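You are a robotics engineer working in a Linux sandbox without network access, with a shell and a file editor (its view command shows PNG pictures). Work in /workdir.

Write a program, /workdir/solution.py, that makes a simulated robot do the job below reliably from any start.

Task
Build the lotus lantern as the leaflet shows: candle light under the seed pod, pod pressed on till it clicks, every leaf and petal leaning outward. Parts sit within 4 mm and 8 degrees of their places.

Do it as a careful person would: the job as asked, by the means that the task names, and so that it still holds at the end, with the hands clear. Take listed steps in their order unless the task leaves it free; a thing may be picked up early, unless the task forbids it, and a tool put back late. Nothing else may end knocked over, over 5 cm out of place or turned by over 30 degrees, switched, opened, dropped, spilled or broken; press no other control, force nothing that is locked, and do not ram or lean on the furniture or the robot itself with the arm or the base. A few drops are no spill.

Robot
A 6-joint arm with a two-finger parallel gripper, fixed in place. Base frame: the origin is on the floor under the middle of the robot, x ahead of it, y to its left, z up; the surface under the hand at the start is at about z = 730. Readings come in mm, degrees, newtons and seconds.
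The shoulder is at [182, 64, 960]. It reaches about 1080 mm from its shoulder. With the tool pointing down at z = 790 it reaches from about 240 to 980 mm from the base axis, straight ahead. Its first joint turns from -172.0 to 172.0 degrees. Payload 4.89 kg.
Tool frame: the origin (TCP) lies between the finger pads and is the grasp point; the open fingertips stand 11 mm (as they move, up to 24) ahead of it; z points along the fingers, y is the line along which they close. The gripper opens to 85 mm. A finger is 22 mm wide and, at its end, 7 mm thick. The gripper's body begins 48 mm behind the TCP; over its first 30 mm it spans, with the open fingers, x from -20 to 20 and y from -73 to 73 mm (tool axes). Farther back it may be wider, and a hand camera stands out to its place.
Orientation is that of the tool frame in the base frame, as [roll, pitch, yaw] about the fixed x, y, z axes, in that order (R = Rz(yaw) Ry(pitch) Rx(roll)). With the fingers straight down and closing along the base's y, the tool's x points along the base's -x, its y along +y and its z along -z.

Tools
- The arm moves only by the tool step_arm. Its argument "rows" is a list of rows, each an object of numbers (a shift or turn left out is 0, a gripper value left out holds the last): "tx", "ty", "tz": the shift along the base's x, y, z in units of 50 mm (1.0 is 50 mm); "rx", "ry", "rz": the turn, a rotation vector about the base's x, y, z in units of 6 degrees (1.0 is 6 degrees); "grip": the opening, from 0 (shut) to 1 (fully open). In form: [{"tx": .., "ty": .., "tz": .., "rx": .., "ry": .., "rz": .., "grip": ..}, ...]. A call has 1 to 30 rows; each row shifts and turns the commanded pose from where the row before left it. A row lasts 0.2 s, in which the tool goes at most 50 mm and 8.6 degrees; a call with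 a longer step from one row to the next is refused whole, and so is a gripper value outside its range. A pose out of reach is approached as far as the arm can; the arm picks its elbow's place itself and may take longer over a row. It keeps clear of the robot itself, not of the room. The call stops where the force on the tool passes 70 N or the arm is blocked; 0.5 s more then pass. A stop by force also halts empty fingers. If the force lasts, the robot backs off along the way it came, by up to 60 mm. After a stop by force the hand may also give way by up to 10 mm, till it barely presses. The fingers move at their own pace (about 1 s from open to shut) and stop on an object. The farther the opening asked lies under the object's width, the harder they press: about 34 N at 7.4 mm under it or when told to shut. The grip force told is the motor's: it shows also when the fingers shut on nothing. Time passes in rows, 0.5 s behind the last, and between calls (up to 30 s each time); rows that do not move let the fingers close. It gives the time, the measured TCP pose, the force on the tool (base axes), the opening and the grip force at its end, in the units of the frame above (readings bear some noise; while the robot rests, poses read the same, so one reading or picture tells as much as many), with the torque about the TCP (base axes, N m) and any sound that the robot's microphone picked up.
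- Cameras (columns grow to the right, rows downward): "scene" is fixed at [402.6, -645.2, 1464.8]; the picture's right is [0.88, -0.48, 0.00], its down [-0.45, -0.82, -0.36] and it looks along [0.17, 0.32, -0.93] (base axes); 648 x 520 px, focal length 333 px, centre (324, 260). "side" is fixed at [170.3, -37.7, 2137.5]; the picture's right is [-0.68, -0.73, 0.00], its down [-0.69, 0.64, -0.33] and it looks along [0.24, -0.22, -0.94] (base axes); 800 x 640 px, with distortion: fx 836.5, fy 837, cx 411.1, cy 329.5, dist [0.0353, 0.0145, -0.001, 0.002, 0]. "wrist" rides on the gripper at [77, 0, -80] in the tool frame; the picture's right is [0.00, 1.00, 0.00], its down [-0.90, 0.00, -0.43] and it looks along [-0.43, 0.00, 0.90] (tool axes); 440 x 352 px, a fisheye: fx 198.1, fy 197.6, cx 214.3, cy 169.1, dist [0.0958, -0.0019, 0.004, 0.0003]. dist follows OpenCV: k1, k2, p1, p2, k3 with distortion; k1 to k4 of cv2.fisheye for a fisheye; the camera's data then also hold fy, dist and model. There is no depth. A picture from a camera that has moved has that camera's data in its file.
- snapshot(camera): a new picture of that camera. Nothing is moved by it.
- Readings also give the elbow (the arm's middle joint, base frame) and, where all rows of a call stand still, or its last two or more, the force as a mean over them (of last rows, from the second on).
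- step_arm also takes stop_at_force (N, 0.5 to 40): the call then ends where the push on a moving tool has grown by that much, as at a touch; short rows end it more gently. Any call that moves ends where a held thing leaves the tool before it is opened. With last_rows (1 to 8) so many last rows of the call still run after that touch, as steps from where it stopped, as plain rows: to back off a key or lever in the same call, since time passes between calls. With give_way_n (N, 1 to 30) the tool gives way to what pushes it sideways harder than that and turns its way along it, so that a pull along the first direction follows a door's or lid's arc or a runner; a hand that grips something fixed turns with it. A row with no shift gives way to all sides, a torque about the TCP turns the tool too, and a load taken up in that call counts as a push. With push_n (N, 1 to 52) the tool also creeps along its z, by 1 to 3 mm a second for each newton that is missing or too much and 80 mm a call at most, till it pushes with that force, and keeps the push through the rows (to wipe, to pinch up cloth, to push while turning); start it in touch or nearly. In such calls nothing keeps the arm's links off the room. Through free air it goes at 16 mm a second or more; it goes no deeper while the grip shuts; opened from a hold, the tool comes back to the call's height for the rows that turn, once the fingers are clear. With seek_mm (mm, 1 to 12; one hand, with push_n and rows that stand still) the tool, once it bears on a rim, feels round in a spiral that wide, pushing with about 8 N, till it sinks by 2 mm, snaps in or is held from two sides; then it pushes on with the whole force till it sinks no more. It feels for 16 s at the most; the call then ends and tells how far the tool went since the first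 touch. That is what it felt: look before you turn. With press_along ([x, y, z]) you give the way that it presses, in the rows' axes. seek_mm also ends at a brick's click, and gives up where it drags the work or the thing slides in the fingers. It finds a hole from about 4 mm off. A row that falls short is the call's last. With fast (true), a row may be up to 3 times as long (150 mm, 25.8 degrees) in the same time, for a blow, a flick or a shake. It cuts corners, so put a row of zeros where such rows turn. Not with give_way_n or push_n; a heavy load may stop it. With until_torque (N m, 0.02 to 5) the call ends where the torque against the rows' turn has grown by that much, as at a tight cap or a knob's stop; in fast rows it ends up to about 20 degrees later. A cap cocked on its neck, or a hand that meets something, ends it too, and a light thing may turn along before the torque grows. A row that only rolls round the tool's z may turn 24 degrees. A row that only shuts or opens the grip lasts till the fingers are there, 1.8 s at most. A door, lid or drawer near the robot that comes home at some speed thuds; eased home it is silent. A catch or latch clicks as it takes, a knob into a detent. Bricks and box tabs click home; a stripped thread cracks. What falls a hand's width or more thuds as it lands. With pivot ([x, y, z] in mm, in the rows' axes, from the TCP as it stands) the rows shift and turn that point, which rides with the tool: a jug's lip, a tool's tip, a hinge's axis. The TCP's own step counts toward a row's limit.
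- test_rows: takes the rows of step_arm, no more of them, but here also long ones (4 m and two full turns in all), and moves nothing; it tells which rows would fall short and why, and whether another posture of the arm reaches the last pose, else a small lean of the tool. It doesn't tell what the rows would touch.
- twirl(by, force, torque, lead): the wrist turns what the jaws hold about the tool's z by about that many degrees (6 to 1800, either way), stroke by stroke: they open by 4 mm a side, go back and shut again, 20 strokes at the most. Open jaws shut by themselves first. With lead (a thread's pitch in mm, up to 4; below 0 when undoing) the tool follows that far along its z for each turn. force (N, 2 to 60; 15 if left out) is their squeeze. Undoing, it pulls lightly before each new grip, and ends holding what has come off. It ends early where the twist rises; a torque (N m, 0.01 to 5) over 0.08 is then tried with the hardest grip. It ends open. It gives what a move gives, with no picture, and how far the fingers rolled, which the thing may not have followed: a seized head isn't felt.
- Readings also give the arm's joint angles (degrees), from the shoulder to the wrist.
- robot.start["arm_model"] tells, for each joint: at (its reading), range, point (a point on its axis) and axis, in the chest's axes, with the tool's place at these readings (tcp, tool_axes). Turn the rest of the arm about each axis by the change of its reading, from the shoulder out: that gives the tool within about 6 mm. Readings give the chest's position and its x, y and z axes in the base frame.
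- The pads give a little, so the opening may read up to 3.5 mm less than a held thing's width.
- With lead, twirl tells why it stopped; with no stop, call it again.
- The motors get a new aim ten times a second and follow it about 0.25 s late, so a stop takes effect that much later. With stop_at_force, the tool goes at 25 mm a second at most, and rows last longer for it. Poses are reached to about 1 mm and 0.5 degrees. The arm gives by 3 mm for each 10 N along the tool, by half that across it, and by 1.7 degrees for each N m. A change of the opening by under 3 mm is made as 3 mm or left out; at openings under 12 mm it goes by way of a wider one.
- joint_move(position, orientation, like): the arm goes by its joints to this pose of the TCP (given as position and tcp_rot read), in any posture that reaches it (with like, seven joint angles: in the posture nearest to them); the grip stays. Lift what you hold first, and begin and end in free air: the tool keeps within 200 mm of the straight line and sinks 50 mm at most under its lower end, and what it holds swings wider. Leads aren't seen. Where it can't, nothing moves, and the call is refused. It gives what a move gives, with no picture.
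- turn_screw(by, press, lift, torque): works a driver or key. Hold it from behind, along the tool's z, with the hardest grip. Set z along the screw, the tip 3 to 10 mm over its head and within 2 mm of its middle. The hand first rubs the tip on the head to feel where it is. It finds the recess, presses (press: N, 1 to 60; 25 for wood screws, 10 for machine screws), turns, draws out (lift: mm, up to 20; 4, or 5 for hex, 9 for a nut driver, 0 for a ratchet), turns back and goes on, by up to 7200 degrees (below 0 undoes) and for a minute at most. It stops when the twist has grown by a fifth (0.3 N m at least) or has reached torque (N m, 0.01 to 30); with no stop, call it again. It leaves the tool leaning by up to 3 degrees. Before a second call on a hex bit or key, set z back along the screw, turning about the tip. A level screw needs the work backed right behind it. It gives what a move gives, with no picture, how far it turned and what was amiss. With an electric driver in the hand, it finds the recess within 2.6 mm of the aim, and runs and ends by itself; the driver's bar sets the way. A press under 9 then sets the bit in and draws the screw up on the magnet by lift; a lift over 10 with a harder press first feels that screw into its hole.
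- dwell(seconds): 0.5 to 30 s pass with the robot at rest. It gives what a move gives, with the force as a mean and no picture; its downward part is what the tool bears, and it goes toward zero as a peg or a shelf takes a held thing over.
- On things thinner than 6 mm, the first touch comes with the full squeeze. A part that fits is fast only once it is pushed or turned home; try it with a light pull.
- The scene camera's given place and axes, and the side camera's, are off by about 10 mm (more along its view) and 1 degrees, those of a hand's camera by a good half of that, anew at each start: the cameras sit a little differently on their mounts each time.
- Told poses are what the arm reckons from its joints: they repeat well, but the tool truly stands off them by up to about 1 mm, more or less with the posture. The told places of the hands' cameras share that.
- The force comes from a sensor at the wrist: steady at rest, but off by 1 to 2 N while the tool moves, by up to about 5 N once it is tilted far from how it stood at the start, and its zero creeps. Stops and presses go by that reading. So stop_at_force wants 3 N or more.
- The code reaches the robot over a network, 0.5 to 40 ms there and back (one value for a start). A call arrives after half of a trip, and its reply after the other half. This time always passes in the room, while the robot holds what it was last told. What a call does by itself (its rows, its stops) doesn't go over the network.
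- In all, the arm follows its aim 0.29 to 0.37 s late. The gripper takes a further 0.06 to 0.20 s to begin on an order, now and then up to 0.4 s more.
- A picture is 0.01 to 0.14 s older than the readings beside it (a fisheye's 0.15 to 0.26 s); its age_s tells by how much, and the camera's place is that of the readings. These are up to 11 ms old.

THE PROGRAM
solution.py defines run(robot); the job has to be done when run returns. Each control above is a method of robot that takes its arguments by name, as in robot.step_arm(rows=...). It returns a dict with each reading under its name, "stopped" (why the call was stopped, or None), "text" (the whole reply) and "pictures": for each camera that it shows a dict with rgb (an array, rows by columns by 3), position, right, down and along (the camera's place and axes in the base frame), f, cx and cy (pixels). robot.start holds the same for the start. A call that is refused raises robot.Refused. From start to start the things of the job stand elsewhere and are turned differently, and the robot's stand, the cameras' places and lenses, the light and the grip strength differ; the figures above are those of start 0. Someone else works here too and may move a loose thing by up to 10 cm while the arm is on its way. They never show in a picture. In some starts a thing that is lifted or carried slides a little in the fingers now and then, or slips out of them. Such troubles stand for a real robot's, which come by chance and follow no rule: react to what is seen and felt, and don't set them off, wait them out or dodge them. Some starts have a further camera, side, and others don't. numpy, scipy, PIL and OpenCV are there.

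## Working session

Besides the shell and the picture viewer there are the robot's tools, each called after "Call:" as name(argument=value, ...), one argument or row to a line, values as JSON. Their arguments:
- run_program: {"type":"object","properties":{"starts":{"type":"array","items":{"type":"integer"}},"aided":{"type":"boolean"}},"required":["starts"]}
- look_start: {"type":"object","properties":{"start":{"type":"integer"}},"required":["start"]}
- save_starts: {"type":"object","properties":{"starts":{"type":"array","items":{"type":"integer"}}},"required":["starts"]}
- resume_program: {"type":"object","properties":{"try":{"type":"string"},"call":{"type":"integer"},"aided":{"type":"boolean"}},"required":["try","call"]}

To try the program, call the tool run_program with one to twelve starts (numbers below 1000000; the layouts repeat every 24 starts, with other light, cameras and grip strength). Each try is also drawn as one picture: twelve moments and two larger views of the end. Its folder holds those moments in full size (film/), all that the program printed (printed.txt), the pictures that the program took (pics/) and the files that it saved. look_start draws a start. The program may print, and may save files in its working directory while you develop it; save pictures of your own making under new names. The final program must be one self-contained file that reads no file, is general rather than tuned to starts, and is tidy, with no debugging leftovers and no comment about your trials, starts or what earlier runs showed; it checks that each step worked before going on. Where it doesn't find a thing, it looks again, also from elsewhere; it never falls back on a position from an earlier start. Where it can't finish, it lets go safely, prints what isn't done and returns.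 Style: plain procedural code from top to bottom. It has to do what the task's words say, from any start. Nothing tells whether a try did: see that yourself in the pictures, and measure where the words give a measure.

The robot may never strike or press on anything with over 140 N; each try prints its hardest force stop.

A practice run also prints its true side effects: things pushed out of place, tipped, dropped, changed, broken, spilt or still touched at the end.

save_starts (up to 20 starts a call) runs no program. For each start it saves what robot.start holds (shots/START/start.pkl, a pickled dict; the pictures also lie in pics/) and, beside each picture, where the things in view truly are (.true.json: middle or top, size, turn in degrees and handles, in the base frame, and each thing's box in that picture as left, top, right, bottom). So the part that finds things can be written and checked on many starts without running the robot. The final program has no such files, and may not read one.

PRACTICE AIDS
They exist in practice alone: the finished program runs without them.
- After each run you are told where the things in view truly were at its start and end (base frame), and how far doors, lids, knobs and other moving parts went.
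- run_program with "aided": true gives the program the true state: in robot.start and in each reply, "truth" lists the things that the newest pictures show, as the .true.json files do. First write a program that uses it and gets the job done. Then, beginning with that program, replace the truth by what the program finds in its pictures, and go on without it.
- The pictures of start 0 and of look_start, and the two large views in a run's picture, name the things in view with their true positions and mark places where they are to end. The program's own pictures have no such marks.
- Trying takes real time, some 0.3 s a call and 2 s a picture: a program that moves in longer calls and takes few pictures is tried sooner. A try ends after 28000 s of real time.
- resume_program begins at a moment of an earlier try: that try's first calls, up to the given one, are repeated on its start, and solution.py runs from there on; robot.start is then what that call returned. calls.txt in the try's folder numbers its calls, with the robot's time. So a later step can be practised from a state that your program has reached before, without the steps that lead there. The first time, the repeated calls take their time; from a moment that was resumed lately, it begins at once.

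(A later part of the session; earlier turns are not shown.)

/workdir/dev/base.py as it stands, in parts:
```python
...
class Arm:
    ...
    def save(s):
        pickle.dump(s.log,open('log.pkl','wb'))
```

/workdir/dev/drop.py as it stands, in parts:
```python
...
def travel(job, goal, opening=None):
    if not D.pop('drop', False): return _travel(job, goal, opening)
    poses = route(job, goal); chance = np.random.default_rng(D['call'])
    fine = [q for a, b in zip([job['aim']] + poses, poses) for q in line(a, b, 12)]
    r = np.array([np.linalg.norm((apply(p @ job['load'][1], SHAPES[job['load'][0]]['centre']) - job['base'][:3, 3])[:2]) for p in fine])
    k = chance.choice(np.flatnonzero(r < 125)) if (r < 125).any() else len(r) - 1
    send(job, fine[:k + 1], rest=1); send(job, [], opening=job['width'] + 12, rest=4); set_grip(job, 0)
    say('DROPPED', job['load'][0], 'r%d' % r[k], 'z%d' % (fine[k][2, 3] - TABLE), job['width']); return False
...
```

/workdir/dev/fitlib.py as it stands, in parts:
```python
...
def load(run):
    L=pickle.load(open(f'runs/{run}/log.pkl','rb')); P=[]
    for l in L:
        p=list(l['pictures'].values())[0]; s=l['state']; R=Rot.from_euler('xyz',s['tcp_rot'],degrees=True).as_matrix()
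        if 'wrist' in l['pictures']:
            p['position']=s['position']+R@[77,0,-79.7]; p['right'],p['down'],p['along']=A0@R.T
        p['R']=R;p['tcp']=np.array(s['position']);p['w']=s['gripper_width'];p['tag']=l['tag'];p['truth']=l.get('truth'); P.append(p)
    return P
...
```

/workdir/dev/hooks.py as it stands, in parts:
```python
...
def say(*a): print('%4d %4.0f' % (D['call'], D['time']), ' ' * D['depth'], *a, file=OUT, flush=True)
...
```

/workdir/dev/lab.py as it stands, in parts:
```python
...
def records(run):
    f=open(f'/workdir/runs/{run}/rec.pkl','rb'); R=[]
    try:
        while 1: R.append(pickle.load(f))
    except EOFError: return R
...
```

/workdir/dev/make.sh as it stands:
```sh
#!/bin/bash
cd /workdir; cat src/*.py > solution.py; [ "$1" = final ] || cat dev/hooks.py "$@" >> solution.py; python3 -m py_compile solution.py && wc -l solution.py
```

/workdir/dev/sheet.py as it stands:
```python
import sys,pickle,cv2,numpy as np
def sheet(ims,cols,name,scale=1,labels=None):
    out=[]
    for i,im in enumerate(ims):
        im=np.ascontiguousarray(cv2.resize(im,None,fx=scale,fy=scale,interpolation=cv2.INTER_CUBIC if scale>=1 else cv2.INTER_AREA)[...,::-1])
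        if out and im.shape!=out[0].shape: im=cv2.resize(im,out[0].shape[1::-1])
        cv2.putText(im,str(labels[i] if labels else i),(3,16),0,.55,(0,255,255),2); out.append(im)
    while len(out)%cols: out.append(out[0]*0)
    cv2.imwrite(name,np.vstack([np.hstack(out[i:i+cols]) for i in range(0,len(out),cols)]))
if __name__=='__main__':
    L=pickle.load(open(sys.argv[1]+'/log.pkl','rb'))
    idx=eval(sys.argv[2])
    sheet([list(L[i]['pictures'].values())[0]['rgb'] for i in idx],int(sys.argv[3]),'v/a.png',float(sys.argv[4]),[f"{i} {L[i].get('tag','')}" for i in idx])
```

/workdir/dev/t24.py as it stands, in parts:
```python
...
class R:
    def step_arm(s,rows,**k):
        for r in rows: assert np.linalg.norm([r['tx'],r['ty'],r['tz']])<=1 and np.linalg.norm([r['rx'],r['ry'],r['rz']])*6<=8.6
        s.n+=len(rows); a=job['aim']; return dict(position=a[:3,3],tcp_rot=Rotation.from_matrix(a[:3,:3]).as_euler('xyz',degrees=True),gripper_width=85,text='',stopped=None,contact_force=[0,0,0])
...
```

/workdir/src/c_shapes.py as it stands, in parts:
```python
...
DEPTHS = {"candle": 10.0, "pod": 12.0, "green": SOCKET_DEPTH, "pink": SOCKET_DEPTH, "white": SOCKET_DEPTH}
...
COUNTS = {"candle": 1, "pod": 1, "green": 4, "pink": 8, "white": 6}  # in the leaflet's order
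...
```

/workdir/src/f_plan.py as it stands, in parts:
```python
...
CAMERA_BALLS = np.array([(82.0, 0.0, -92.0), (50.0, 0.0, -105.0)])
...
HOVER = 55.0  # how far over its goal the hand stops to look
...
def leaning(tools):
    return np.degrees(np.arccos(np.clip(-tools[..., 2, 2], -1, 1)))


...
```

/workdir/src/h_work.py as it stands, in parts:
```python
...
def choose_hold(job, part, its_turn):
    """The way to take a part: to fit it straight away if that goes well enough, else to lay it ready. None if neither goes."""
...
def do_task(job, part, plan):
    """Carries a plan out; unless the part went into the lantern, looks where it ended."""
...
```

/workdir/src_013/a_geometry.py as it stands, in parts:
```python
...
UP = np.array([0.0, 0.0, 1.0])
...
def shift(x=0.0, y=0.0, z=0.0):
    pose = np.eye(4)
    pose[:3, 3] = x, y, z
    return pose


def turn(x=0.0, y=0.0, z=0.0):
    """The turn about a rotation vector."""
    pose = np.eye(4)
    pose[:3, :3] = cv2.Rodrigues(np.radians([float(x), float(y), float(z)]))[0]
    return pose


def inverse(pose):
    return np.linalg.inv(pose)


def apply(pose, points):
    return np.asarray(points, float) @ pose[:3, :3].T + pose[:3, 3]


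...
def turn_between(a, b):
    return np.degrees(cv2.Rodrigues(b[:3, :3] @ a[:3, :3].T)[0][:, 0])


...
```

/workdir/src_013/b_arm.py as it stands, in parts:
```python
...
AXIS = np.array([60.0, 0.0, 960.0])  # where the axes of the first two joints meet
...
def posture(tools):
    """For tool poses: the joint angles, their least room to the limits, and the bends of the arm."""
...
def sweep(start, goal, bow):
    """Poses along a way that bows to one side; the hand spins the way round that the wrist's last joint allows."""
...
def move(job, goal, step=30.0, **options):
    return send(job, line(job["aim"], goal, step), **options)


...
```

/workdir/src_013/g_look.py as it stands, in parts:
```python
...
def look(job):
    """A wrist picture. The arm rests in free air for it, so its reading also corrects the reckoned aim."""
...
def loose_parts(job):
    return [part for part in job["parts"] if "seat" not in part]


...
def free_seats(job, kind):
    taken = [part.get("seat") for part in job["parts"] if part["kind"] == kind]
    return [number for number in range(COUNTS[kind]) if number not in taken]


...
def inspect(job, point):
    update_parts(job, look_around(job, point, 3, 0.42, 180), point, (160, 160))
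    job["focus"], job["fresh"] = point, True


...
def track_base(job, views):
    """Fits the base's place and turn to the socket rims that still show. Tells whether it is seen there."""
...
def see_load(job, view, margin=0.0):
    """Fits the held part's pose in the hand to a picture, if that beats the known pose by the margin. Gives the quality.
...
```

```bash
cd /workdir; cat > dev/e9.py <<'EOF'


def raw(job, rows, **k):
    r = job['robot'].step_arm(rows=rows, **k); take_reading(job, r); job['aim'] = job['tool']; return r
_take_reading = take_reading
def take_reading(job, reply):
    _take_reading(job, reply); job['reply'] = reply
_insert = insert
def insert(job, goal):
    kind, place = job['load'][0], inverse(job['base']) @ goal
    def tool_at(height, x=0.0, y=0.0): return shift(z=height) @ job['base'] @ place @ shift(x, y) @ inverse(job['load'][1])
    travel(job, tool_at(HOVER)); track_base(job, [look(job)])
    move(job, tool_at(DEPTHS[kind] + 7), 10, rest=2); track_base(job, [look(job)])
    home = tool_at(0); first = True
    for x, y in [(0, 0), (2, 0), (-2, 2), (0, -3.5), (-3, -1)]:
        move(job, tool_at(DEPTHS[kind] + 7, x, y), 4); move(job, tool_at(DEPTHS[kind] + 2, x, y), 4, rest=2); t0 = D['time']; z = job['force']
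        r = raw(job, [{'tx': 0}] * 10, push_n=6 if kind == 'pod' else 4, seek_mm=5)
        d = (job['tool'] - home)[:3, 3]
        say('SEEK', kind, (x, y), 'dt %.1f' % (D['time'] - t0), 'in part frame', d @ goal[:3, :3], 'tool frame', d @ home[:3, :3], 'f', job['force'] - z, r['stopped'], '|', r['text'][:400] if first else r['text'].split('\n')[0][:200]); first = False
        move(job, shift(z=tool_at(DEPTHS[kind] + 7)[2, 3] - job['aim'][2, 3]) @ job['aim'], 4, rest=2); job['aim'] = job['tool']
        v = look(job); track_base(job, [v]); see_load(job, v, 2)
    if kind == 'pod':
        for x, y in [(3, 0), (-3, 0), (0, 3), (0, -3)]:
            move(job, tool_at(DEPTHS[kind] + 7, x, y), 4); move(job, tool_at(DEPTHS[kind] + 3, x, y), 4, rest=4); z = job['force']; zt = np.array(job['reply']['torque'])
            move(job, tool_at(DEPTHS[kind] - 2, x, y), 2, rest=4)
            say('TORQUE', (x, y), 'left %.1f' % (job['tool'] - home)[2, 3], 'f', (job['force'] - z) @ goal[:3, :3], 't', 1000 * (np.array(job['reply']['torque']) - zt) @ goal[:3, :3])
            move(job, tool_at(DEPTHS[kind] + 7, x, y), 4)
    return _insert(job, goal)
def build(job):
    r = job['robot'].test_rows(rows=[{'tx': 1}]); say('TEST', {k: v for k, v in r.items() if k not in ('pictures', 'truth')})
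    for p in [(100, 0, 800), (0, 250, 850), (1500, 0, 900)]:
        d = (np.array(p) - job['aim'][:3, 3]) / 50
        r = job['robot'].test_rows(rows=[{'tz': .1}, dict(zip(('tx', 'ty', 'tz'), d.tolist()))]); say('TEST', {k: v for k, v in r.items() if k not in ('pictures', 'truth')})
    for kind in ('candle', 'pod', 'white', 'pink'):
        for _ in range(4):
            part = min((p for p in loose_parts(job) if p['kind'] == kind), key=lambda p: (p['pose'][2, 2] < .95, np.linalg.norm(p['centre'] - job['base'][:3, 3])))
            c = part['centre']; inspect(job, c); part = min(loose_parts(job), key=lambda p: np.linalg.norm(p['centre'] - c))
            plan = choose_hold(job, part, True)
            if plan: do_task(job, part, plan)
            if len(free_seats(job, kind)) < COUNTS[kind]: break
    return True
EOF
dev/make.sh dev/e9.py
```

```text
2110 solution.py
```

Call:
run_program(
  starts=[268,278],
  aided=true,
)

```text
start 268: the program ran to its end; ended at 1362 s after 760 calls; force stops 0; side effects: none; picture: runs/016_start268/film.png
truly, at the start (base frame, mm): green leaf middle [536.0, -601.0, 768.0], turned 0.0 degrees; green leaf middle [416.0, -700.0, 732.0], turned 175.0 degrees; green leaf middle [632.0, -644.0, 738.0], turned -140.0 degrees; green leaf middle [855.0, -640.0, 732.0], turned 23.0 degrees; pink petal middle [783.0, 2.0, 734.0], turned -85.0 degrees; pink petal middle [610.0, -65.0, 787.0], turned 0.0 degrees; pink petal middle [682.0, -65.0, 787.0], turned 0.0 degrees; pink petal middle [754.0, -65.0, 787.0], turned 0.0 degrees; pink petal middle [487.0, -98.0, 749.0], turned -62.0 degrees; pink petal middle [384.0, -282.0, 734.0], turned 147.0 degrees; pink petal middle [548.0, -158.0, 744.0],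 turned 85.0 degrees; pink petal middle [757.0, -151.0, 747.0], turned 0.0 degrees; white petal middle [468.0, -247.0, 736.0], turned -177.0 degrees; white petal middle [565.0, -508.0, 790.0], turned 9.0 degrees; white petal middle [808.0, -479.0, 759.0], turned 17.0 degrees; white petal middle [752.0, -670.0, 736.0], turned 57.0 degrees
truly, at the end (base frame, mm): green leaf middle [536.0, -601.0, 768.0], turned 0.0 degrees; green leaf middle [416.0, -700.0, 732.0], turned 175.0 degrees; green leaf middle [632.0, -644.0, 738.0], turned -140.0 degrees; green leaf middle [855.0, -640.0, 732.0], turned 23.0 degrees; pink petal middle [783.0, 2.0, 734.0], turned -85.0 degrees; pink petal middle [597.0, -69.0, 760.0], turned -1.0 degrees; pink petal middle [674.0, -66.0, 759.0], turned 2.0 degrees; pink petal middle [754.0, -65.0, 787.0], turned 0.0 degrees; pink petal middle [487.0, -98.0, 749.0], turned -62.0 degrees; pink petal middle [384.0, -282.0, 734.0], turned 147.0 degrees; pink petal middle [548.0, -158.0, 744.0], turned 85.0 degrees; pink petal middle [757.0, -151.0, 747.0], turned 0.0 degrees; white petal middle [369.0, -465.0, 736.0], turned -178.0 degrees; white petal middle [415.0, -498.0, 736.0], turned -140.0 degrees; white petal middle [808.0, -479.0, 759.0], turned 16.0 degrees; white petal middle [752.0, -670.0, 736.0], turned 57.0 degrees
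The lantern is built.

start 278: the program ran to its end; ended at 361 s after 209 calls; force stops 1, the hardest at 70 N; side effects: none; picture: runs/016_start278/film.png
truly, at the start (base frame, mm): green leaf middle [526.0, -569.0, 733.0], turned 134.0 degrees; green leaf middle [657.0, -547.0, 768.0], turned 0.0 degrees; green leaf middle [461.0, -382.0, 732.0], turned 172.0 degrees; green leaf middle [736.0, -571.0, 738.0], turned -65.0 degrees; pink petal middle [502.0, -122.0, 741.0], turned 3.0 degrees; pink petal middle [616.0, -151.0, 739.0], turned -41.0 degrees; pink petal middle [811.0, -102.0, 752.0], turned -169.0 degrees; pink petal middle [731.0, -27.0, 756.0], turned 7.0 degrees; pink petal middle [388.0, -46.0, 734.0], turned -128.0 degrees; pink petal middle [457.0, -199.0, 734.0], turned 164.0 degrees; pink petal middle [693.0, -150.0, 740.0], turned -175.0 degrees; pink petal middle [828.0, -223.0, 734.0], turned -86.0 degrees; white petal middle [507.0, -446.0, 743.0], turned 19.0 degrees; white petal middle [829.0, -294.0, 736.0], turned 36.0 degrees; white petal middle [768.0, -619.0, 736.0], turned 35.0 degrees; white petal middle [871.0, -554.0, 736.0], turned 105.0 degrees
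truly, at the end (base frame, mm): green leaf middle [526.0, -569.0, 733.0], turned 134.0 degrees; green leaf middle [657.0, -547.0, 768.0], turned 0.0 degrees; green leaf middle [463.0, -382.0, 734.0], turned -169.0 degrees; green leaf middle [736.0, -571.0, 738.0], turned -65.0 degrees; pink petal middle [502.0, -122.0, 741.0], turned 3.0 degrees; pink petal middle [610.0, -148.0, 740.0], turned -18.0 degrees; pink petal middle [811.0, -102.0, 752.0], turned -169.0 degrees; pink petal middle [731.0, -27.0, 756.0], turned 7.0 degrees; pink petal middle [388.0, -46.0, 734.0], turned -128.0 degrees; pink petal middle [457.0, -197.0, 736.0], turned 141.0 degrees; pink petal middle [693.0, -149.0, 740.0], turned -176.0 degrees; pink petal middle [828.0, -223.0, 734.0], turned -86.0 degrees; white petal middle [507.0, -446.0, 743.0], turned 19.0 degrees; white petal middle [829.0, -295.0, 736.0], turned 36.0 degrees; white petal middle [768.0, -619.0, 736.0], turned 35.0 degrees; white petal middle [871.0, -554.0, 736.0], turned 105.0 degrees
CRASH
```

```bash
cd /workdir; grep -E "TEST" runs/016_start268/out.txt | cut -c1-500; grep -E "SEEK|TORQUE|FIT|Error|!!" runs/016_start268/out.txt | sed 's/  */ /g' | cut -c1-230 | head -40; echo; grep -E "SEEK|TORQUE|FIT|Error|!!" runs/016_start278/out.txt | sed 's/  */ /g'| cut -c1-230 | head -40; tail -12 runs/016_start278/out.txt | cut -c1-200
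```

```text
  41   51  TEST {'stopped': None, 'text': 'every row is in reach', 'every row is in reach': ''}
  42   51  TEST {'stopped': None, 'text': "would fall short: row 2 (row 2: the arm would meet the robot's body; short by 195.0 mm and 0.0 degrees; no clear posture reaches the last pose from here)", 'would fall short': "row 2 (row 2: the arm would meet the robot's body; short by 195.0 mm and 0.0 degrees; no clear posture reaches the last pose from here)"}
  43   51  TEST {'stopped': None, 'text': "would fall short: row 2 (row 2: the arm would meet the robot's body; short by 164.0 mm and 0.0 degrees; no clear posture reaches the last pose from here; it does with the tool turned by [-15.0, 0.0, 0.0] degrees about the base axes)", 'would fall short': "row 2 (row 2: the arm would meet the robot's body; short by 164.0 mm and 0.0 degrees; no clear posture reaches the last pose from here; it does with the tool turned by [-15.0, 0.0, 0.0] degrees about t
  44   51  TEST {'stopped': None, 'text': 'would fall short: row 2 (row 2: joint 3 at its end (1 is at the shoulder); short by 541.0 mm and 0.0 degrees; no clear posture reaches the last pose from here)', 'would fall short': 'row 2 (row 2: joint 3 at its end (1 is at the shoulder); short by 541.0 mm and 0.0 degrees; no clear posture reaches the last pose from here)'}
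 66 115 !! stopped in row 10: it sank and bears again, or is held from two sides; the commanded pose is now the measured [] [0.3, 0.7, 0.6] 22.4
 66 115 SEEK candle (0, 0) dt 6.9 in part frame [ 0.4 -0.9 -0.4] tool frame [-0.4 -0.9 0.4] f [-0.8 -0.3 2.6] stopped in row 10: it sank and bears again, or is held from two sides; the commanded pose is now the measured one | time
 71 124 !! stopped in row 10: it sank and bears again, or is held from two sides; the commanded pose is now the measured [] [-0.2, -0.2, 1.1] 22.4
 71 124 SEEK candle (2, 0) dt 4.9 in part frame [ 1.1 -0.1 -0.4] tool frame [-1. -0.1 0.4] f [-0.5 0.3 2.4] stopped in row 10: it sank and bears again, or is held from two sides; the commanded pose is now the measured one | time_s
 76 136 !! stopped in row 10: it sank and bears again, or is held from two sides; the commanded pose is now the measured [] [-0.5, 0.0, 0.9] 22.4
 76 136 SEEK candle (-2, 2) dt 6.7 in part frame [ 0.8 -0.6 -0.4] tool frame [-0.7 -0.6 0.4] f [-0.1 0.1 3.2] stopped in row 10: it sank and bears again, or is held from two sides; the commanded pose is now the measured one | time
 81 148 !! stopped in row 10: it sank and bears again, or is held from two sides; the commanded pose is now the measured [] [-0.5, 0.3, 1.0] 22.4
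 81 148 SEEK candle (0, -3.5) dt 7.8 in part frame [ 1.2 -0.1 -0.4] tool frame [-1.2 -0.1 0.5] f [-0.5 -0.1 3. ] stopped in row 10: it sank and bears again, or is held from two sides; the commanded pose is now the measured one | t
 86 159 !! stopped in row 10: it sank and bears again, or is held from two sides; the commanded pose is now the measured [] [-0.6, 0.0, 1.0] 22.4
 86 159 SEEK candle (-3, -1) dt 6.8 in part frame [ 1. -0.2 -0.4] tool frame [-1. -0.2 0.4] f [0.2 0.5 3.3] stopped in row 10: it sank and bears again, or is held from two sides; the commanded pose is now the measured one | time_s
 106 184 FIT True candle (0, 32.4)
 127 216 !! stopped in row 10: it sank and bears again, or is held from two sides; the commanded pose is now the measured [] [-0.5, 0.6, 1.9] 44.8
 127 216 SEEK pod (0, 0) dt 3.8 in part frame [-0. -1. 1.7] tool frame [ 0.2 -1. -1.7] f [0.2 0.5 3.8] stopped in row 10: it sank and bears again, or is held from two sides; the commanded pose is now the measured one | time_s: 215
 132 225 !! stopped in row 10: it sank and bears again, or is held from two sides; the commanded pose is now the measured [] [-0.8, 0.3, 2.5] 44.8
 132 225 SEEK pod (2, 0) dt 4.9 in part frame [1.6 0.4 1.7] tool frame [-1.4 0.4 -1.8] f [ 0.2 -0.7 4.1] stopped in row 10: it sank and bears again, or is held from two sides; the commanded pose is now the measured one | time_s: 2
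 137 240 !! stopped in row 10: it sank and bears again, or is held from two sides; the commanded pose is now the measured [] [-0.3, -0.1, 2.6] 44.8
 137 240 SEEK pod (-2, 2) dt 9.8 in part frame [-3.8 1. 1.9] tool frame [ 3.9 1. -1.6] f [-1.1 -0.4 5.1] stopped in row 10: it sank and bears again, or is held from two sides; the commanded pose is now the measured one | time_s: 2
 142 254 !! stopped in row 10: it sank and bears again, or is held from two sides; the commanded pose is now the measured [] [-0.7, -0.3, 2.5] 44.8
 142 254 SEEK pod (0, -3.5) dt 9.8 in part frame [ 2.2 -0.7 2.7] tool frame [-2. -0.7 -2.8] f [0.7 0.6 5. ] stopped in row 10: it sank and bears again, or is held from two sides; the commanded pose is now the measured one | time_s
 147 275 !! stopped in row 10: it sank and bears again, or is held from two sides; the commanded pose is now the measured [] [-1.1, 0.4, 2.8] 44.8
 147 275 SEEK pod (-3, -1) dt 16.0 in part frame [ 0.2 -2.1 1.7] tool frame [-0. -2.2 -1.7] f [-1.2 0.3 5.7] stopped in row 10: it sank and bears again, or is held from two sides; the commanded pose is now the measured one | time_
 152 281 TORQUE (3, 0) left 12.5 f [-0.7 0.5 6.4] t [-64.8 112.7 -0. ]
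 156 287 TORQUE (-3, 0) left 12.6 f [-1.5 0.4 6.9] t [-43.5 55.7 -20. ]
 160 293 TORQUE (0, 3) left 12.6 f [-1.7 0.5 6.4] t [-63.1 -70.8 -10. ]
 164 300 TORQUE (0, -3) left 12.1 f [-1.5 -0.2 6.6] t [ 83.2 -44.5 0. ]
 183 323 !! ['heard: snap'] [-3.6, 2.5, 11.1] 44.8
 186 328 FIT True pod (0, 59.8)
 207 374 SEEK white (0, 0) dt 19.9 in part frame [ 2.8 2. -3.7] tool frame [-2.4 2.2 3.9] f [ 0. -0.1 2.8] None | time_s: 374.1
 212 384 !! stopped in row 10: it sank and bears again, or is held from two sides; the commanded pose is now the measured [] [-0.9, 0.0, 0.3] 40.5
 212 384 SEEK white (2, 0) dt 4.5 in part frame [ 3.9 0.6 -3.9] tool frame [-3.4 0.7 4.3] f [-0.4 1. 1.2] stopped in row 10: it sank and bears again, or is held from two sides; the commanded pose is now the measured one | time_s: 
 217 397 !! stopped in row 10: it sank and bears again, or is held from two sides; the commanded pose is now the measured [] [-0.4, 0.2, 0.9] 40.5
 217 397 SEEK white (-2, 2) dt 8.6 in part frame [ 0.9 3.1 -7.8] tool frame [-0. 3.4 7.7] f [0.2 0.1 2.3] stopped in row 10: it sank and bears again, or is held from two sides; the commanded pose is now the measured one | time_s: 
 222 414 !! stopped in row 10: it sank and bears again, or is held from two sides; the commanded pose is now the measured [] [-0.1, 0.1, 0.8] 40.5
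 222 414 SEEK white (0, -3.5) dt 11.4 in part frame [ 3.4 -5.9 -10.3] tool frame [-2.3 -5.6 10.8] f [-0.2 -0.1 2.4] stopped in row 10: it sank and bears again, or is held from two sides; the commanded pose is now the measured one 
 227 440 SEEK white (-3, -1) dt 20.0 in part frame [ 5. 1.9 -11.4] tool frame [-3.7 2.3 11.8] f [ 0.3 -0. 3.2] None | time_s: 439.6
 327 570 !! stopped in row 4: the force on the tool changed by as much as was asked; the commanded pose now lies on the ro [] [-0.2, -0.1, 3.1] 40.5
 328 571 !! ['heard: thud'] [-0.8, -0.2, 2.5] 56.0
 329 574 FIT False white (5, 55.9)
 367 636 !! stopped in row 10: it sank and bears again, or is held from two sides; the commanded pose is now the measured [] [-0.3, -0.4, 1.9] 40.9
 367 636 SEEK white (0, 0) dt 9.7 in part frame [21. -0.6 -2.5] tool frame [-13.4 -0.6 16.4] f [ 0.9 -0.5 1.5] stopped in row 10: it sank and bears again, or is held from two sides; the commanded pose is now the measured one | tim

 65 97 !! stopped in row 10: it sank and bears again, or is held from two sides; the commanded pose is now the measured [] [1.1, 1.1, 0.1] 22.0
 65 97 SEEK candle (0, 0) dt 6.5 in part frame [-0.1 -0.9 -0.7] tool frame [ 0.2 -0.9 0.7] f [-1.7 0.6 2.6] stopped in row 10: it sank and bears again, or is held from two sides; the commanded pose is now the measured one | time_s
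 70 108 !! stopped in row 10: it sank and bears again, or is held from two sides; the commanded pose is now the measured [] [0.3, 0.7, 0.2] 22.0
 70 108 SEEK candle (2, 0) dt 6.5 in part frame [ 1. 0.2 -0.6] tool frame [-0.9 0.2 0.7] f [-1.4 0.8 2.8] stopped in row 10: it sank and bears again, or is held from two sides; the commanded pose is now the measured one | time_s: 
 75 118 !! stopped in row 10: it sank and bears again, or is held from two sides; the commanded pose is now the measured [] [0.0, 0.3, 0.2] 22.0
 75 118 SEEK candle (-2, 2) dt 6.2 in part frame [ 0.3 0.5 -0.6] tool frame [-0.3 0.5 0.6] f [-0. 0. 2.9] stopped in row 10: it sank and bears again, or is held from two sides; the commanded pose is now the measured one | time_s: 
 80 129 !! stopped in row 10: it sank and bears again, or is held from two sides; the commanded pose is now the measured [] [0.3, 0.4, 0.5] 22.0
 80 129 SEEK candle (0, -3.5) dt 6.0 in part frame [ 0.5 -1. -0.6] tool frame [-0.4 -1. 0.6] f [-0.4 0.3 3.1] stopped in row 10: it sank and bears again, or is held from two sides; the commanded pose is now the measured one | time
 85 142 !! stopped in row 10: it sank and bears again, or is held from two sides; the commanded pose is now the measured [] [0.0, 0.1, -0.4] 22.0
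 85 142 SEEK candle (-3, -1) dt 8.4 in part frame [ 0.6 -0.3 -0.8] tool frame [-0.6 -0.3 0.8] f [-0.3 0.5 3.5] stopped in row 10: it sank and bears again, or is held from two sides; the commanded pose is now the measured one | tim
 113 174 FIT True candle (0, 32.0)
 134 219 SEEK pod (0, 0) dt 18.2 in part frame [-3.6 -2.2 0.4] tool frame [ 3.6 -2.2 -0.1] f [-0.4 -0.4 5.4] None | time_s: 218.8
 139 241 SEEK pod (2, 0) dt 17.4 in part frame [ 4.3 -5.5 11.4] tool frame [ -3.5 -5.5 -11.6] f [-0.2 0.2 5.8] None | time_s: 240.8
 144 251 !! stopped in row 10: it sank and bears again, or is held from two sides; the commanded pose is now the measured [] [0.7, 0.6, 2.2] 44.3
 144 251 SEEK pod (-2, 2) dt 6.0 in part frame [-1.7 -1.1 1. ] tool frame [ 1.8 -1.1 -0.8] f [0.1 0.7 5.3] stopped in row 10: it sank and bears again, or is held from two sides; the commanded pose is now the measured one | time_s:
 149 263 !! stopped in row 10: it sank and bears again, or is held from two sides; the commanded pose is now the measured ['heard: snap'] [0.9, 0.4, 0.6] 44.3
 149 263 SEEK pod (0, -3.5) dt 7.3 in part frame [-0.5 -0.9 -0.4] tool frame [ 0.5 -0.9 0.5] f [ 0.4 -0.1 5. ] stopped in row 10: it sank and bears again, or is held from two sides; the commanded pose is now the measured one | tim
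 154 285 SEEK pod (-3, -1) dt 18.5 in part frame [-1.5 -7.3 -0.4] tool frame [ 1.5 -7.3 0.5] f [-0.7 0.3 5.7] None | time_s: 285.4
 159 292 TORQUE (3, 0) left 9.9 f [0.3 0. 0. ] t [ -4. 67. -10.]
 163 298 TORQUE (-3, 0) left 10.4 f [0.3 0.7 0.4] t [-115.6 60.4 -0. ]
 167 304 TORQUE (0, 3) left 9.9 f [-0.1 0.4 0.5] t [-73. -53.6 10. ]
 171 310 TORQUE (0, -3) left 9.4 f [-0.8 -0.8 -0.1] t [149.2 -98.7 -10. ]
 185 333 !! stopped in row 4: the force on the tool passed its limit at 70 N (the readings are from after the stop); the c [] [-0.6, -0.1, -11.6] 44.0
 187 337 FIT False pod (0, 59.3)
TypeError: can't multiply sequence by non-int of type 'numpy.bool'
    r = f(*a, **k)
  File "solution.py", line 1936, in do_task
    check_lantern(job)
    ~~~~~~~~~~~~~^^^^^
  File "solution.py", line 2016, in g
    r = f(*a, **k)
  File "solution.py", line 1826, in check_lantern
    parts, right = parts + [seen] * (seen["quality"] > 0.3), False
                           ~~~~~~~^~~~~~~~~~~~~~~~~~~~~~~~~
TypeError: can't multiply sequence by non-int of type 'numpy.bool'

 209  361   END cpu34 mem312
```

```bash
cd /workdir; cat dev/t53.py; grep -h "robot's body\|out of reach" runs/01[15]*/out.txt -c | tr '\n' ' '; grep "robot's body\|out of reach" runs/01[15]*/out.txt | sed 's/  */ /g' | cut -c1-170 | head -30; python3 -c "
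import pickle; s=pickle.load(open('shots/0/start.pkl','rb')); print(s['arm_model'])" | cut -c1-1200
```

```text
from lab import *
for run,c in (('015_start266',902),('015_start275',274)):
    job=state(run,c,'load'); t=[r for r in job['R'] if r['tag']=='task' and r['call']<=c][-1]; p=near_part(job,*apply(inverse(job['bench']),thing(*t['part'])['centre'])[:2]); job['parts']=[q for q in job['parts'] if q is not p]; note_tall_things(job)
    if t['plan']['purpose']=='fit':
        N,G=seat_poses(job,p['kind']); g=G[choose_goal(job,G,2-2*(G[:,:3,0]@unit((job['base'][:3,3]-AXIS)*(1,1,0)))**4)[0]]
    else:
        G,e=handy_poses(job,p)[0]; g=G[choose_goal(job,G,e)[0]]
    P,l=with_locals(route,job,shift(z=HOVER)@g@inverse(job['load'][1])); print(run,len(P),l['best'][0])
    for k in list(range(0,len(P),4))+[13,14,15]:
        a,r,b=posture(P[k]); print(k+1,P[k][:3,3].round(),a.round(),'%.0f'%r,b[1:].round().tolist())
1 0 0 0 0 1 1 1 0 0 9 2 0 0 0 0 31 0 0 0 runs/011_start240/out.txt: 458 564 !! ['out of reach, approached as far as the arm can: row 16 (row 16: joint 4 at its end (1 is at the shou'] [7.2, 0.6, -3.1] 44.0
runs/011_start252/out.txt:1080 1350 !! ['out of reach, approached as far as the arm can: row 4 (row 4: joint 4 at its end (1 is at the should'] [3.9, 2.5, -1.1] 44.1
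runs/011_start256/out.txt: 286 424 !! ['out of reach, approached as far as the arm can: row 12 (row 12: joint 3 at its end (1 is at the shou'] [-0.3, -0.7, -0.6] 29.3
runs/011_start259/out.txt: 428 678 !! ['out of reach, approached as far as the arm can: row 1 (row 1: the arm is stretched; short by 0.0 mm '] [1.5, -0.7, -0.9] 72.7
runs/015_start265/out.txt:1164 1736 !! ["out of reach, approached as far as the arm can: row 4 (row 4: the arm would meet the robot's body; s"] [0.9, 0.3, 0.4] 85.0
runs/015_start265/out.txt:1371 2039 !! ["out of reach, approached as far as the arm can: row 4 (row 4: the arm would meet the robot's body; s"] [1.6, 0.6, 0.7] 84.6
runs/015_start265/out.txt:1373 2040 !! ["out of reach, approached as far as the arm can: row 1 (row 1: the arm would meet the robot's body; s"] [0.7, 1.3, 1.0] 84.6
runs/015_start265/out.txt:1436 2158 !! ["out of reach, approached as far as the arm can: row 4 (row 4: the arm would meet the robot's body; s"] [1.9, 0.8, 0.6] 84.6
runs/015_start265/out.txt:1470 2205 !! ["out of reach, approached as far as the arm can: row 4 (row 4: the arm would meet the robot's body; s"] [1.3, 0.0, 0.5] 84.6
runs/015_start265/out.txt:1472 2206 !! ["out of reach, approached as far as the arm can: row 1 (row 1: the arm would meet the robot's body; s"] [1.5, 0.2, 0.9] 84.6
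runs/015_start265/out.txt:1556 2381 !! ["out of reach, approached as far as the arm can: row 4 (row 4: the arm would meet the robot's body; s"] [0.5, 0.7, -0.2] 85.0
runs/015_start265/out.txt:1590 2428 !! ["out of reach, approached as far as the arm can: row 4 (row 4: the arm would meet the robot's body; s"] [1.3, 0.3, 1.0] 85.0
runs/015_start265/out.txt:1592 2429 !! ["out of reach, approached as far as the arm can: row 1 (row 1: the arm would meet the robot's body; s"] [1.2, 0.1, 1.3] 85.0
runs/015_start266/out.txt: 903 1350 !! ['out of reach, approached as far as the arm can: row 15 (row 15: joint 3 at its end (1 is at the shou'] [0.3, -0.1, 0.9] 54.8
runs/015_start266/out.txt: 904 1351 !! ['out of reach, approached as far as the arm can: row 3 (row 3: joint 3 at its end (1 is at the should'] [0.0, -0.7, 0.6] 54.8
runs/015_start275/out.txt: 275 382 !! ["out of reach, approached as far as the arm can: row 15 (row 15: the arm would meet the robot's body;"] [-0.2, 0.3, -0.6] 54.8
runs/015_start275/out.txt: 277 384 !! ["out of reach, approached as far as the arm can: row 1 (row 1: the arm would meet the robot's body; s"] [-0.3, 0.5, -0.6] 70.5
runs/015_start275/out.txt: 278 385 !! ["out of reach, approached as far as the arm can: row 1 (row 1: the arm would meet the robot's body; s"] [-0.1, 0.3, -0.6] 85.3
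runs/015_start275/out.txt: 280 386 !! ["out of reach, approached as far as the arm can: row 1 (row 1: the arm would meet the robot's body; s"] [-0.3, 0.2, -0.8] 85.3
runs/015_start275/out.txt: 282 387 !! ["out of reach, approached as far as the arm can: row 1 (row 1: the arm would meet the robot's body; s"] [-0.1, 0.3, -0.8] 85.3
runs/015_start275/out.txt:1175 1680 !! ["out of reach, approached as far as the arm can: row 1 (row 1: the arm would meet the robot's body; s"] [-0.3, 0.5, -0.4] 85.3
runs/015_start275/out.txt:1234 1766 !! ["out of reach, approached as far as the arm can: row 2 (row 2: the arm would meet the robot's body; s"] [0.5, 0.6, -1.0] 85.3
runs/015_start275/out.txt:1236 1767 !! ["out of reach, approached as far as the arm can: row 1 (row 1: the arm would meet the robot's body; s"] [0.2, 0.4, -1.2] 85.3
runs/015_start275/out.txt:1254 1789 !! ["out of reach, approached as far as the arm can: row 2 (row 2: the arm would meet the robot's body; s"] [-0.8, 1.1, -0.8] 85.3
runs/015_start275/out.txt:1256 1790 !! ["out of reach, approached as far as the arm can: row 1 (row 1: the arm would meet the robot's body; s"] [-1.0, 0.8, -0.4] 85.3
runs/015_start275/out.txt:1258 1793 !! ["out of reach, approached as far as the arm can: row 1 (row 1: the arm would meet the robot's body; s"] [-0.6, 0.9, -0.2] 56.4
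runs/015_start275/out.txt:1261 1796 !! ["out of reach, approached as far as the arm can: row 2 (row 2: the arm would meet the robot's body; s"] [-0.5, 0.9, -0.8] 85.3
runs/015_start275/out.txt:1263 1797 !! ["out of reach, approached as far as the arm can: row 1 (row 1: the arm would meet the robot's body; s"] [-0.7, 1.0, -0.3] 85.3
runs/015_start275/out.txt:1265 1798 !! ["out of reach, approached as far as the arm can: row 1 (row 1: the arm would meet the robot's body; s"] [-0.4, 0.9, -0.5] 85.3
runs/015_start275/out.txt:1267 1799 !! ["out of reach, approached as far as the arm can: row 1 (row 1: the arm would meet the robot's body; s"] [-0.9, 0.7, -0.3] 85.3
{'at': [-62.54, 0.28, 0.0, 102.89, 103.19, 90.0, -62.53], 'range': [[-170.0, 170.0], [-95.0, 112.0], [0.0, 0.0], [2.0, 164.0], [-66.0, 273.0], [-170.0, 170.0], [-175.0, 175.0]], 'point': [[60.0, 0.0, 0.0], [182.4, 63.6, 0.0], [182.4, 63.6, 0.0], [67.2, 1.4, 425.0], [243.2, -337.3, 335.6], [355.9, -278.7, 335.6], [402.0, -367.5, 235.7]], 'axis': [[0.0, 0.0, 1.0], [0.8873, 0.4612, 0.0], [0.0, 0.0, 0.0], [0.8873, 0.4612, 0.0], [-0.8873, -0.4612, 0.0], [-0.4612, 0.8873, -0.0002], [0.0001, -0.0002, -1.0]], 'slides': [False, False, False, False, False, False, False], 'tcp': [402.0, -367.5, 93.6], 'tool_axes': [[-1.0, 0.0001, -0.0001], [0.0001, 1.0, -0.0001], [0.0001, -0.0002, -1.0]]}
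```

View /workdir/runs/015_start275/film.png

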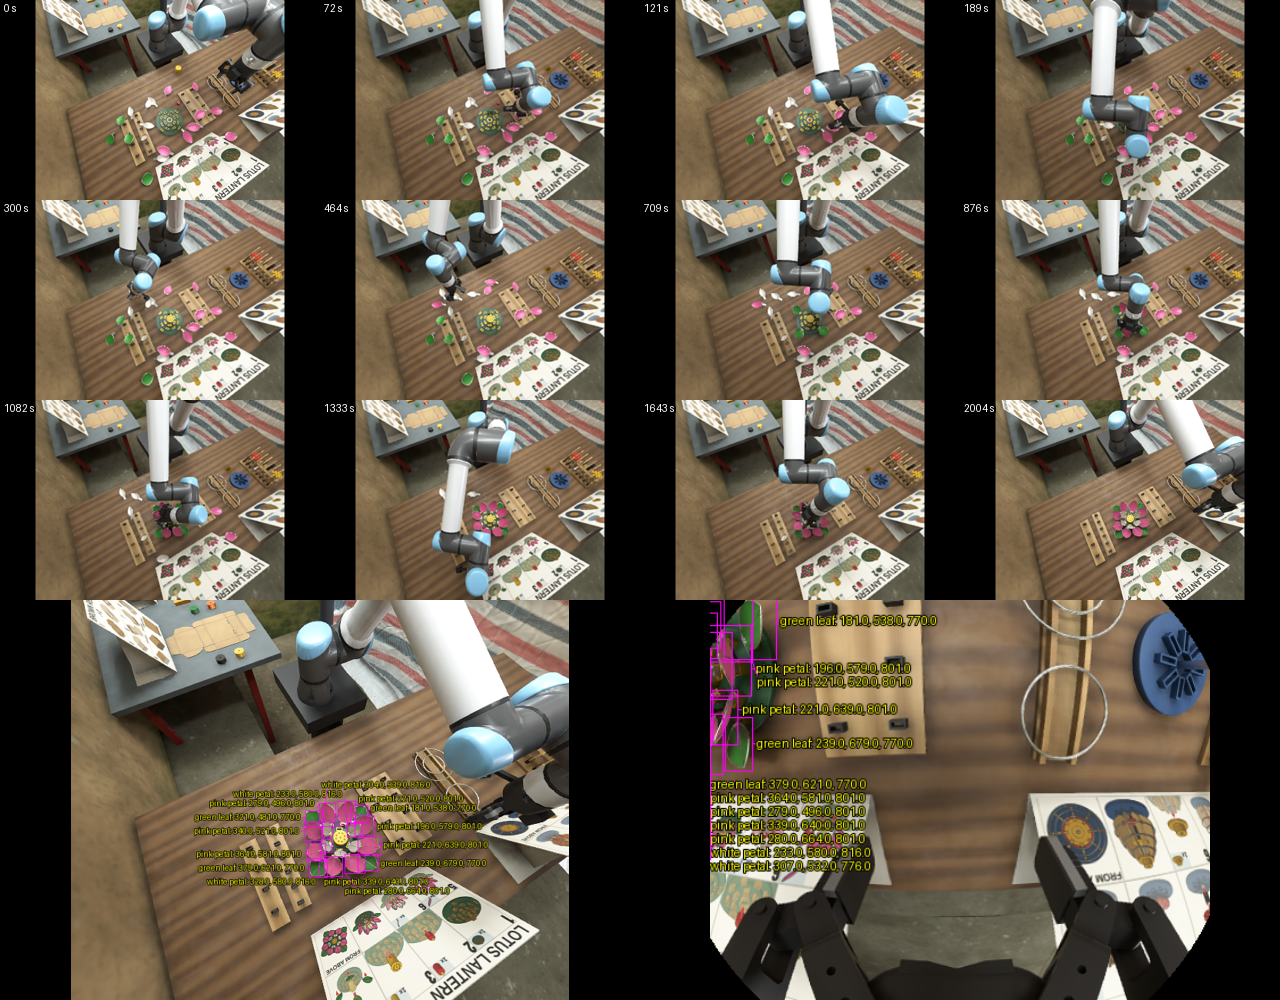

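```bash
cd /workdir; cat > dev/t54.py <<'EOF'
from lab import *
for run,cs in (('015_start265',(1165,1372,1374)),('015_start275',(279,281,283,1176,1235,1255,1257,1262,1264))):
    R=records(run)
    for c in cs:
        r=[r for r in R if r['call']>=c][0]; a,room,b=posture(r['tool']); print(run,r['call'],r['tool'][:3,3].round(),'lean %.0f'%leaning(r['tool']),a.round(),'%.0f'%room,b[1:].round().tolist(), apply(r['tool'],CAMERA_BALLS[0]).round())
A=[]
for run in [os.path.basename(d) for d in glob.glob('/workdir/runs/01[15]_*')]:
    A+=[np.r_[posture(r['tool'])[0],r['tool'][:3,3]] for r in records(run) if r['tag']=='look']; records.cache_clear()
A=np.array(A); print(len(A),A.min(0),A.max(0)); np.save('/workdir/dev/postures.npy',A)
EOF
python3 dev/t54.py
```

```text
015_start265 1165 [189. 320. 938.] lean 0 [ 45. -17. 136. 118.  90. -44.] 14 [[214.0, 155.0, 1180.0], [119.0, 249.0, 1180.0], [189.0, 321.0, 1180.0]] [ 188.  238. 1030.]
015_start265 1372 [222. 259. 938.] lean 0 [ 32. -25. 140. 115.  90. -58.] 10 [[208.0, 92.0, 1179.0], [136.0, 206.0, 1179.0], [221.0, 259.0, 1180.0]] [ 221.  177. 1030.]
015_start265 1374 [222. 260. 938.] lean 0 [ 32. -25. 140. 115.  90. -57.] 10 [[209.0, 94.0, 1180.0], [137.0, 207.0, 1180.0], [222.0, 260.0, 1180.0]] [ 221.  178. 1030.]
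015_start275 279 [137. 288. 867.] lean 2 [ 47. -18. 148. 128.  89.  92.] 2 [[177.0, 125.0, 1112.0], [79.0, 217.0, 1112.0], [147.0, 290.0, 1109.0]] [ 83. 347. 961.]
015_start275 281 [137. 288. 867.] lean 2 [ 47. -18. 148. 128.  89.  92.] 2 [[177.0, 125.0, 1112.0], [79.0, 217.0, 1112.0], [147.0, 290.0, 1109.0]] [ 83. 347. 961.]
015_start275 283 [137. 288. 867.] lean 2 [ 47. -18. 148. 128.  89.  92.] 2 [[177.0, 125.0, 1112.0], [79.0, 217.0, 1112.0], [147.0, 290.0, 1109.0]] [ 83. 347. 961.]
015_start275 1176 [191. 322. 944.] lean 0 [ 45. -18. 135. 117.  90. -44.] 15 [[216.0, 157.0, 1186.0], [120.0, 251.0, 1186.0], [191.0, 323.0, 1186.0]] [ 190.  241. 1036.]
015_start275 1235 [227. 258. 941.] lean 3 [ 33. -23. 138. 113.  92. -57.] 12 [[217.0, 102.0, 1185.0], [143.0, 214.0, 1185.0], [227.0, 269.0, 1183.0]] [ 226.  180. 1037.]
015_start275 1255 [ -9. 227. 879.] lean 24 [ 79. -14. 140. 103.  95. -17.] 10 [[101.0, 211.0, 1140.0], [-30.0, 237.0, 1140.0], [-13.0, 327.0, 1100.0]] [ -1. 191. 997.]
015_start275 1257 [ -9. 227. 879.] lean 24 [ 79. -14. 140. 103.  95. -17.] 10 [[101.0, 211.0, 1140.0], [-30.0, 237.0, 1140.0], [-12.0, 327.0, 1100.0]] [ -0. 191. 997.]
015_start275 1262 [-38. 235. 858.] lean 20 [ 77. -15. 145. 110.  87. -14.] 5 [[104.0, 188.0, 1119.0], [-27.0, 219.0, 1119.0], [-5.0, 311.0, 1086.0]] [-23. 186. 970.]
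015_start275 1264 [-38. 235. 858.] lean 20 [ 77. -15. 145. 110.  86. -14.] 5 [[105.0, 188.0, 1119.0], [-26.0, 219.0, 1119.0], [-4.0, 311.0, 1086.0]] [-23. 186. 970.]
8124 [-106.15  -30.94    3.     22.15   27.57 -174.89 -120.9  -901.3   798.2 ] [ 100.16   86.47  147.79  182.5   141.25  175.27  974.9   918.9  1245.5 ]
```

```bash
cd /workdir; cat > dev/e10.py <<'EOF'


import re
def get_bearings(job):
    chance = np.random.default_rng(int(abs(job['eye'][0, 3] * 1000))); L = []
    while len(L) < 450:
        phi, z, yaw = chance.uniform(-110, 110), chance.uniform(750, 1000), chance.uniform(0, 360)
        lean = chance.normal(size=2) * 20 * (chance.random() < .6)
        out = apply(turn(z=phi), (1, 0, 0)); far = shift(*(AXIS * (1, 1, 0) + 560 * out + z * UP)) @ turn(*lean) @ turn(z=yaw) @ turn(x=180)
        way = sweep(job['aim'], far, 0)
        way = [shift(*(560 / np.hypot(*(p[:2, 3] - AXIS[:2])) - 1) * (p[:3, 3] - AXIS) * (1, 1, 0)) @ p for p in way[np.linspace(0, len(way) - 1, 7).astype(int)[1:]]]
        if posture(np.array(way))[1].min() < 3: continue
        poses = way + [shift(*-14 * k * out) @ far for k in range(1, 25)]
        rows = [dict(zip(("tx", "ty", "tz", "rx", "ry", "rz"), np.r_[(b - a)[:3, 3] / 50, turn_between(a, b) / 6].tolist())) for a, b in zip([job['aim']] + poses, poses)]
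        try: L.append((np.array(poses), job['robot'].test_rows(rows=rows)['text']))
        except job['robot'].Refused as e: say(e)
    pickle.dump(L, open('body.pkl', 'wb'))
    return False
EOF
dev/make.sh dev/e10.py
```

```text
2087 solution.py
```

Call:
run_program(
  starts=[275,268],
  aided=true,
)

```text
start 275: the program ran to its end; ended at 4 s after 450 calls; force stops 0; side effects: none; picture: runs/017_start275/film.png
truly, at the start (base frame, mm): green leaf middle [575.0, 425.0, 732.0], turned -135.0 degrees; green leaf middle [555.0, 559.0, 768.0], turned 90.0 degrees; green leaf middle [669.0, 497.0, 732.0], turned 42.0 degrees; green leaf middle [562.0, 802.0, 732.0], turned 164.0 degrees; pink petal middle [177.0, 378.0, 734.0], turned -144.0 degrees; pink petal middle [-11.0, 853.0, 734.0], turned 156.0 degrees; pink petal middle [-48.0, 682.0, 741.0], turned -25.0 degrees; pink petal middle [227.0, 718.0, 734.0], turned 97.0 degrees; pink petal middle [66.0, 643.0, 746.0], turned 5.0 degrees; pink petal middle [-21.0, 458.0, 741.0], turned -90.0 degrees; pink petal middle [152.0, 696.0, 739.0], turned -28.0 degrees; pink petal middle [396.0, 730.0, 734.0], turned -46.0 degrees; white petal middle [490.0, 401.0, 739.0], turned -134.0 degrees; white petal middle [436.0, 751.0, 736.0], turned 141.0 degrees; white petal middle [317.0, 403.0, 736.0], turned -92.0 degrees; white petal middle [471.0, 600.0, 790.0], turned 87.0 degrees
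truly, at the end (base frame, mm): green leaf middle [575.0, 425.0, 732.0], turned -135.0 degrees; green leaf middle [555.0, 559.0, 768.0], turned 90.0 degrees; green leaf middle [669.0, 497.0, 732.0], turned 42.0 degrees; green leaf middle [562.0, 802.0, 732.0], turned 164.0 degrees; pink petal middle [177.0, 378.0, 734.0], turned -144.0 degrees; pink petal middle [-11.0, 853.0, 734.0], turned 156.0 degrees; pink petal middle [-48.0, 682.0, 741.0], turned -25.0 degrees; pink petal middle [227.0, 718.0, 734.0], turned 97.0 degrees; pink petal middle [66.0, 643.0, 746.0], turned 5.0 degrees; pink petal middle [-21.0, 458.0, 741.0], turned -90.0 degrees; pink petal middle [152.0, 696.0, 739.0], turned -28.0 degrees; pink petal middle [396.0, 730.0, 734.0], turned -46.0 degrees; white petal middle [490.0, 401.0, 739.0], turned -134.0 degrees; white petal middle [436.0, 751.0, 736.0], turned 141.0 degrees; white petal middle [317.0, 403.0, 736.0], turned -92.0 degrees; white petal middle [471.0, 600.0, 790.0], turned 87.0 degrees
Not done: the lantern's base wasn't found.

start 268: the program ran to its end; ended at 14 s after 450 calls; force stops 0; side effects: none; picture: runs/017_start268/film.png
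truly, at the start (base frame, mm): green leaf middle [536.0, -601.0, 768.0], turned 0.0 degrees; green leaf middle [416.0, -700.0, 732.0], turned 175.0 degrees; green leaf middle [632.0, -644.0, 738.0], turned -140.0 degrees; green leaf middle [855.0, -640.0, 732.0], turned 23.0 degrees; pink petal middle [783.0, 2.0, 734.0], turned -85.0 degrees; pink petal middle [610.0, -65.0, 787.0], turned 0.0 degrees; pink petal middle [682.0, -65.0, 787.0], turned 0.0 degrees; pink petal middle [754.0, -65.0, 787.0], turned 0.0 degrees; pink petal middle [487.0, -98.0, 749.0], turned -62.0 degrees; pink petal middle [384.0, -282.0, 734.0], turned 147.0 degrees; pink petal middle [548.0, -158.0, 744.0], turned 85.0 degrees; pink petal middle [757.0, -151.0, 747.0], turned 0.0 degrees; white petal middle [468.0, -247.0, 736.0], turned -177.0 degrees; white petal middle [565.0, -508.0, 790.0], turned 9.0 degrees; white petal middle [808.0, -479.0, 759.0], turned 17.0 degrees; white petal middle [752.0, -670.0, 736.0], turned 57.0 degrees
truly, at the end (base frame, mm): green leaf middle [536.0, -601.0, 768.0], turned 0.0 degrees; green leaf middle [416.0, -700.0, 732.0], turned 175.0 degrees; green leaf middle [632.0, -644.0, 738.0], turned -140.0 degrees; green leaf middle [855.0, -640.0, 732.0], turned 23.0 degrees; pink petal middle [783.0, 2.0, 734.0], turned -85.0 degrees; pink petal middle [610.0, -65.0, 787.0], turned 0.0 degrees; pink petal middle [682.0, -65.0, 787.0], turned 0.0 degrees; pink petal middle [754.0, -65.0, 787.0], turned 0.0 degrees; pink petal middle [487.0, -98.0, 749.0], turned -62.0 degrees; pink petal middle [384.0, -282.0, 734.0], turned 147.0 degrees; pink petal middle [548.0, -158.0, 744.0], turned 85.0 degrees; pink petal middle [757.0, -151.0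, 747.0], turned 0.0 degrees; white petal middle [468.0, -247.0, 736.0], turned -177.0 degrees; white petal middle [565.0, -508.0, 790.0], turned 9.0 degrees; white petal middle [808.0, -479.0, 759.0], turned 17.0 degrees; white petal middle [752.0, -670.0, 736.0], turned 57.0 degrees
Not done: the lantern's base wasn't found.
```

```bash
cd /workdir; python3 -c "
import pickle
for s in (275,268):
  L=pickle.load(open(f'runs/017_start{s}/body.pkl','rb'))
  for p,t in L[:5]: print(t[:260])
"
```

```text
would fall short: row 28, 29, 30 (row 28: the arm would meet the robot's body; short by 6.0 mm and 0.0 degrees; no clear posture reaches the last pose from here; it does with the tool turned by [-8.0, -9.0, 9.0] degrees about the base axes)
every row is in reach
every row is in reach
would fall short: row 30 (row 30: the arm would meet the robot's body; short by 15.0 mm and 0.0 degrees; no clear posture reaches the last pose from here; it does with the tool turned by [4.0, 14.0, 5.0] degrees about the base axes)
would fall short: row 20, 21, 22, 23, 24, 25, 26, 27, 28, 29, 30 (row 20: the arm would meet the robot's body; short by 11.0 mm and 0.0 degrees; no clear posture reaches the last pose from here; it does with the tool turned by [-8.0, -12.0, -4.0] degrees about
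would fall short: row 27, 28, 29, 30 (row 27: the arm would meet the robot's body; short by 4.0 mm and 0.0 degrees; another posture of the arm reaches the last pose)
would fall short: row 17, 18, 19, 20, 21, 22, 23, 24, 25, 26, 27, 28, 29, 30 (row 17: the arm would meet the robot's body; short by 14.0 mm and 0.0 degrees; no clear posture reaches the last pose from here; it does with the tool turned by [-4.0, 14.0, -1.0] de
would fall short: row 29, 30 (row 29: the arm would meet the robot's body; short by 14.0 mm and 0.0 degrees; no clear posture reaches the last pose from here; it does with the tool turned by [-2.0, 15.0, -1.0] degrees about the base axes)
every row is in reach
would fall short: row 29, 30 (row 29: the arm would meet the robot's body; short by 16.0 mm and 0.0 degrees; no clear posture reaches the last pose from here; it does with the tool turned by [-15.0, -2.0, 1.0] degrees about the base axes)
```

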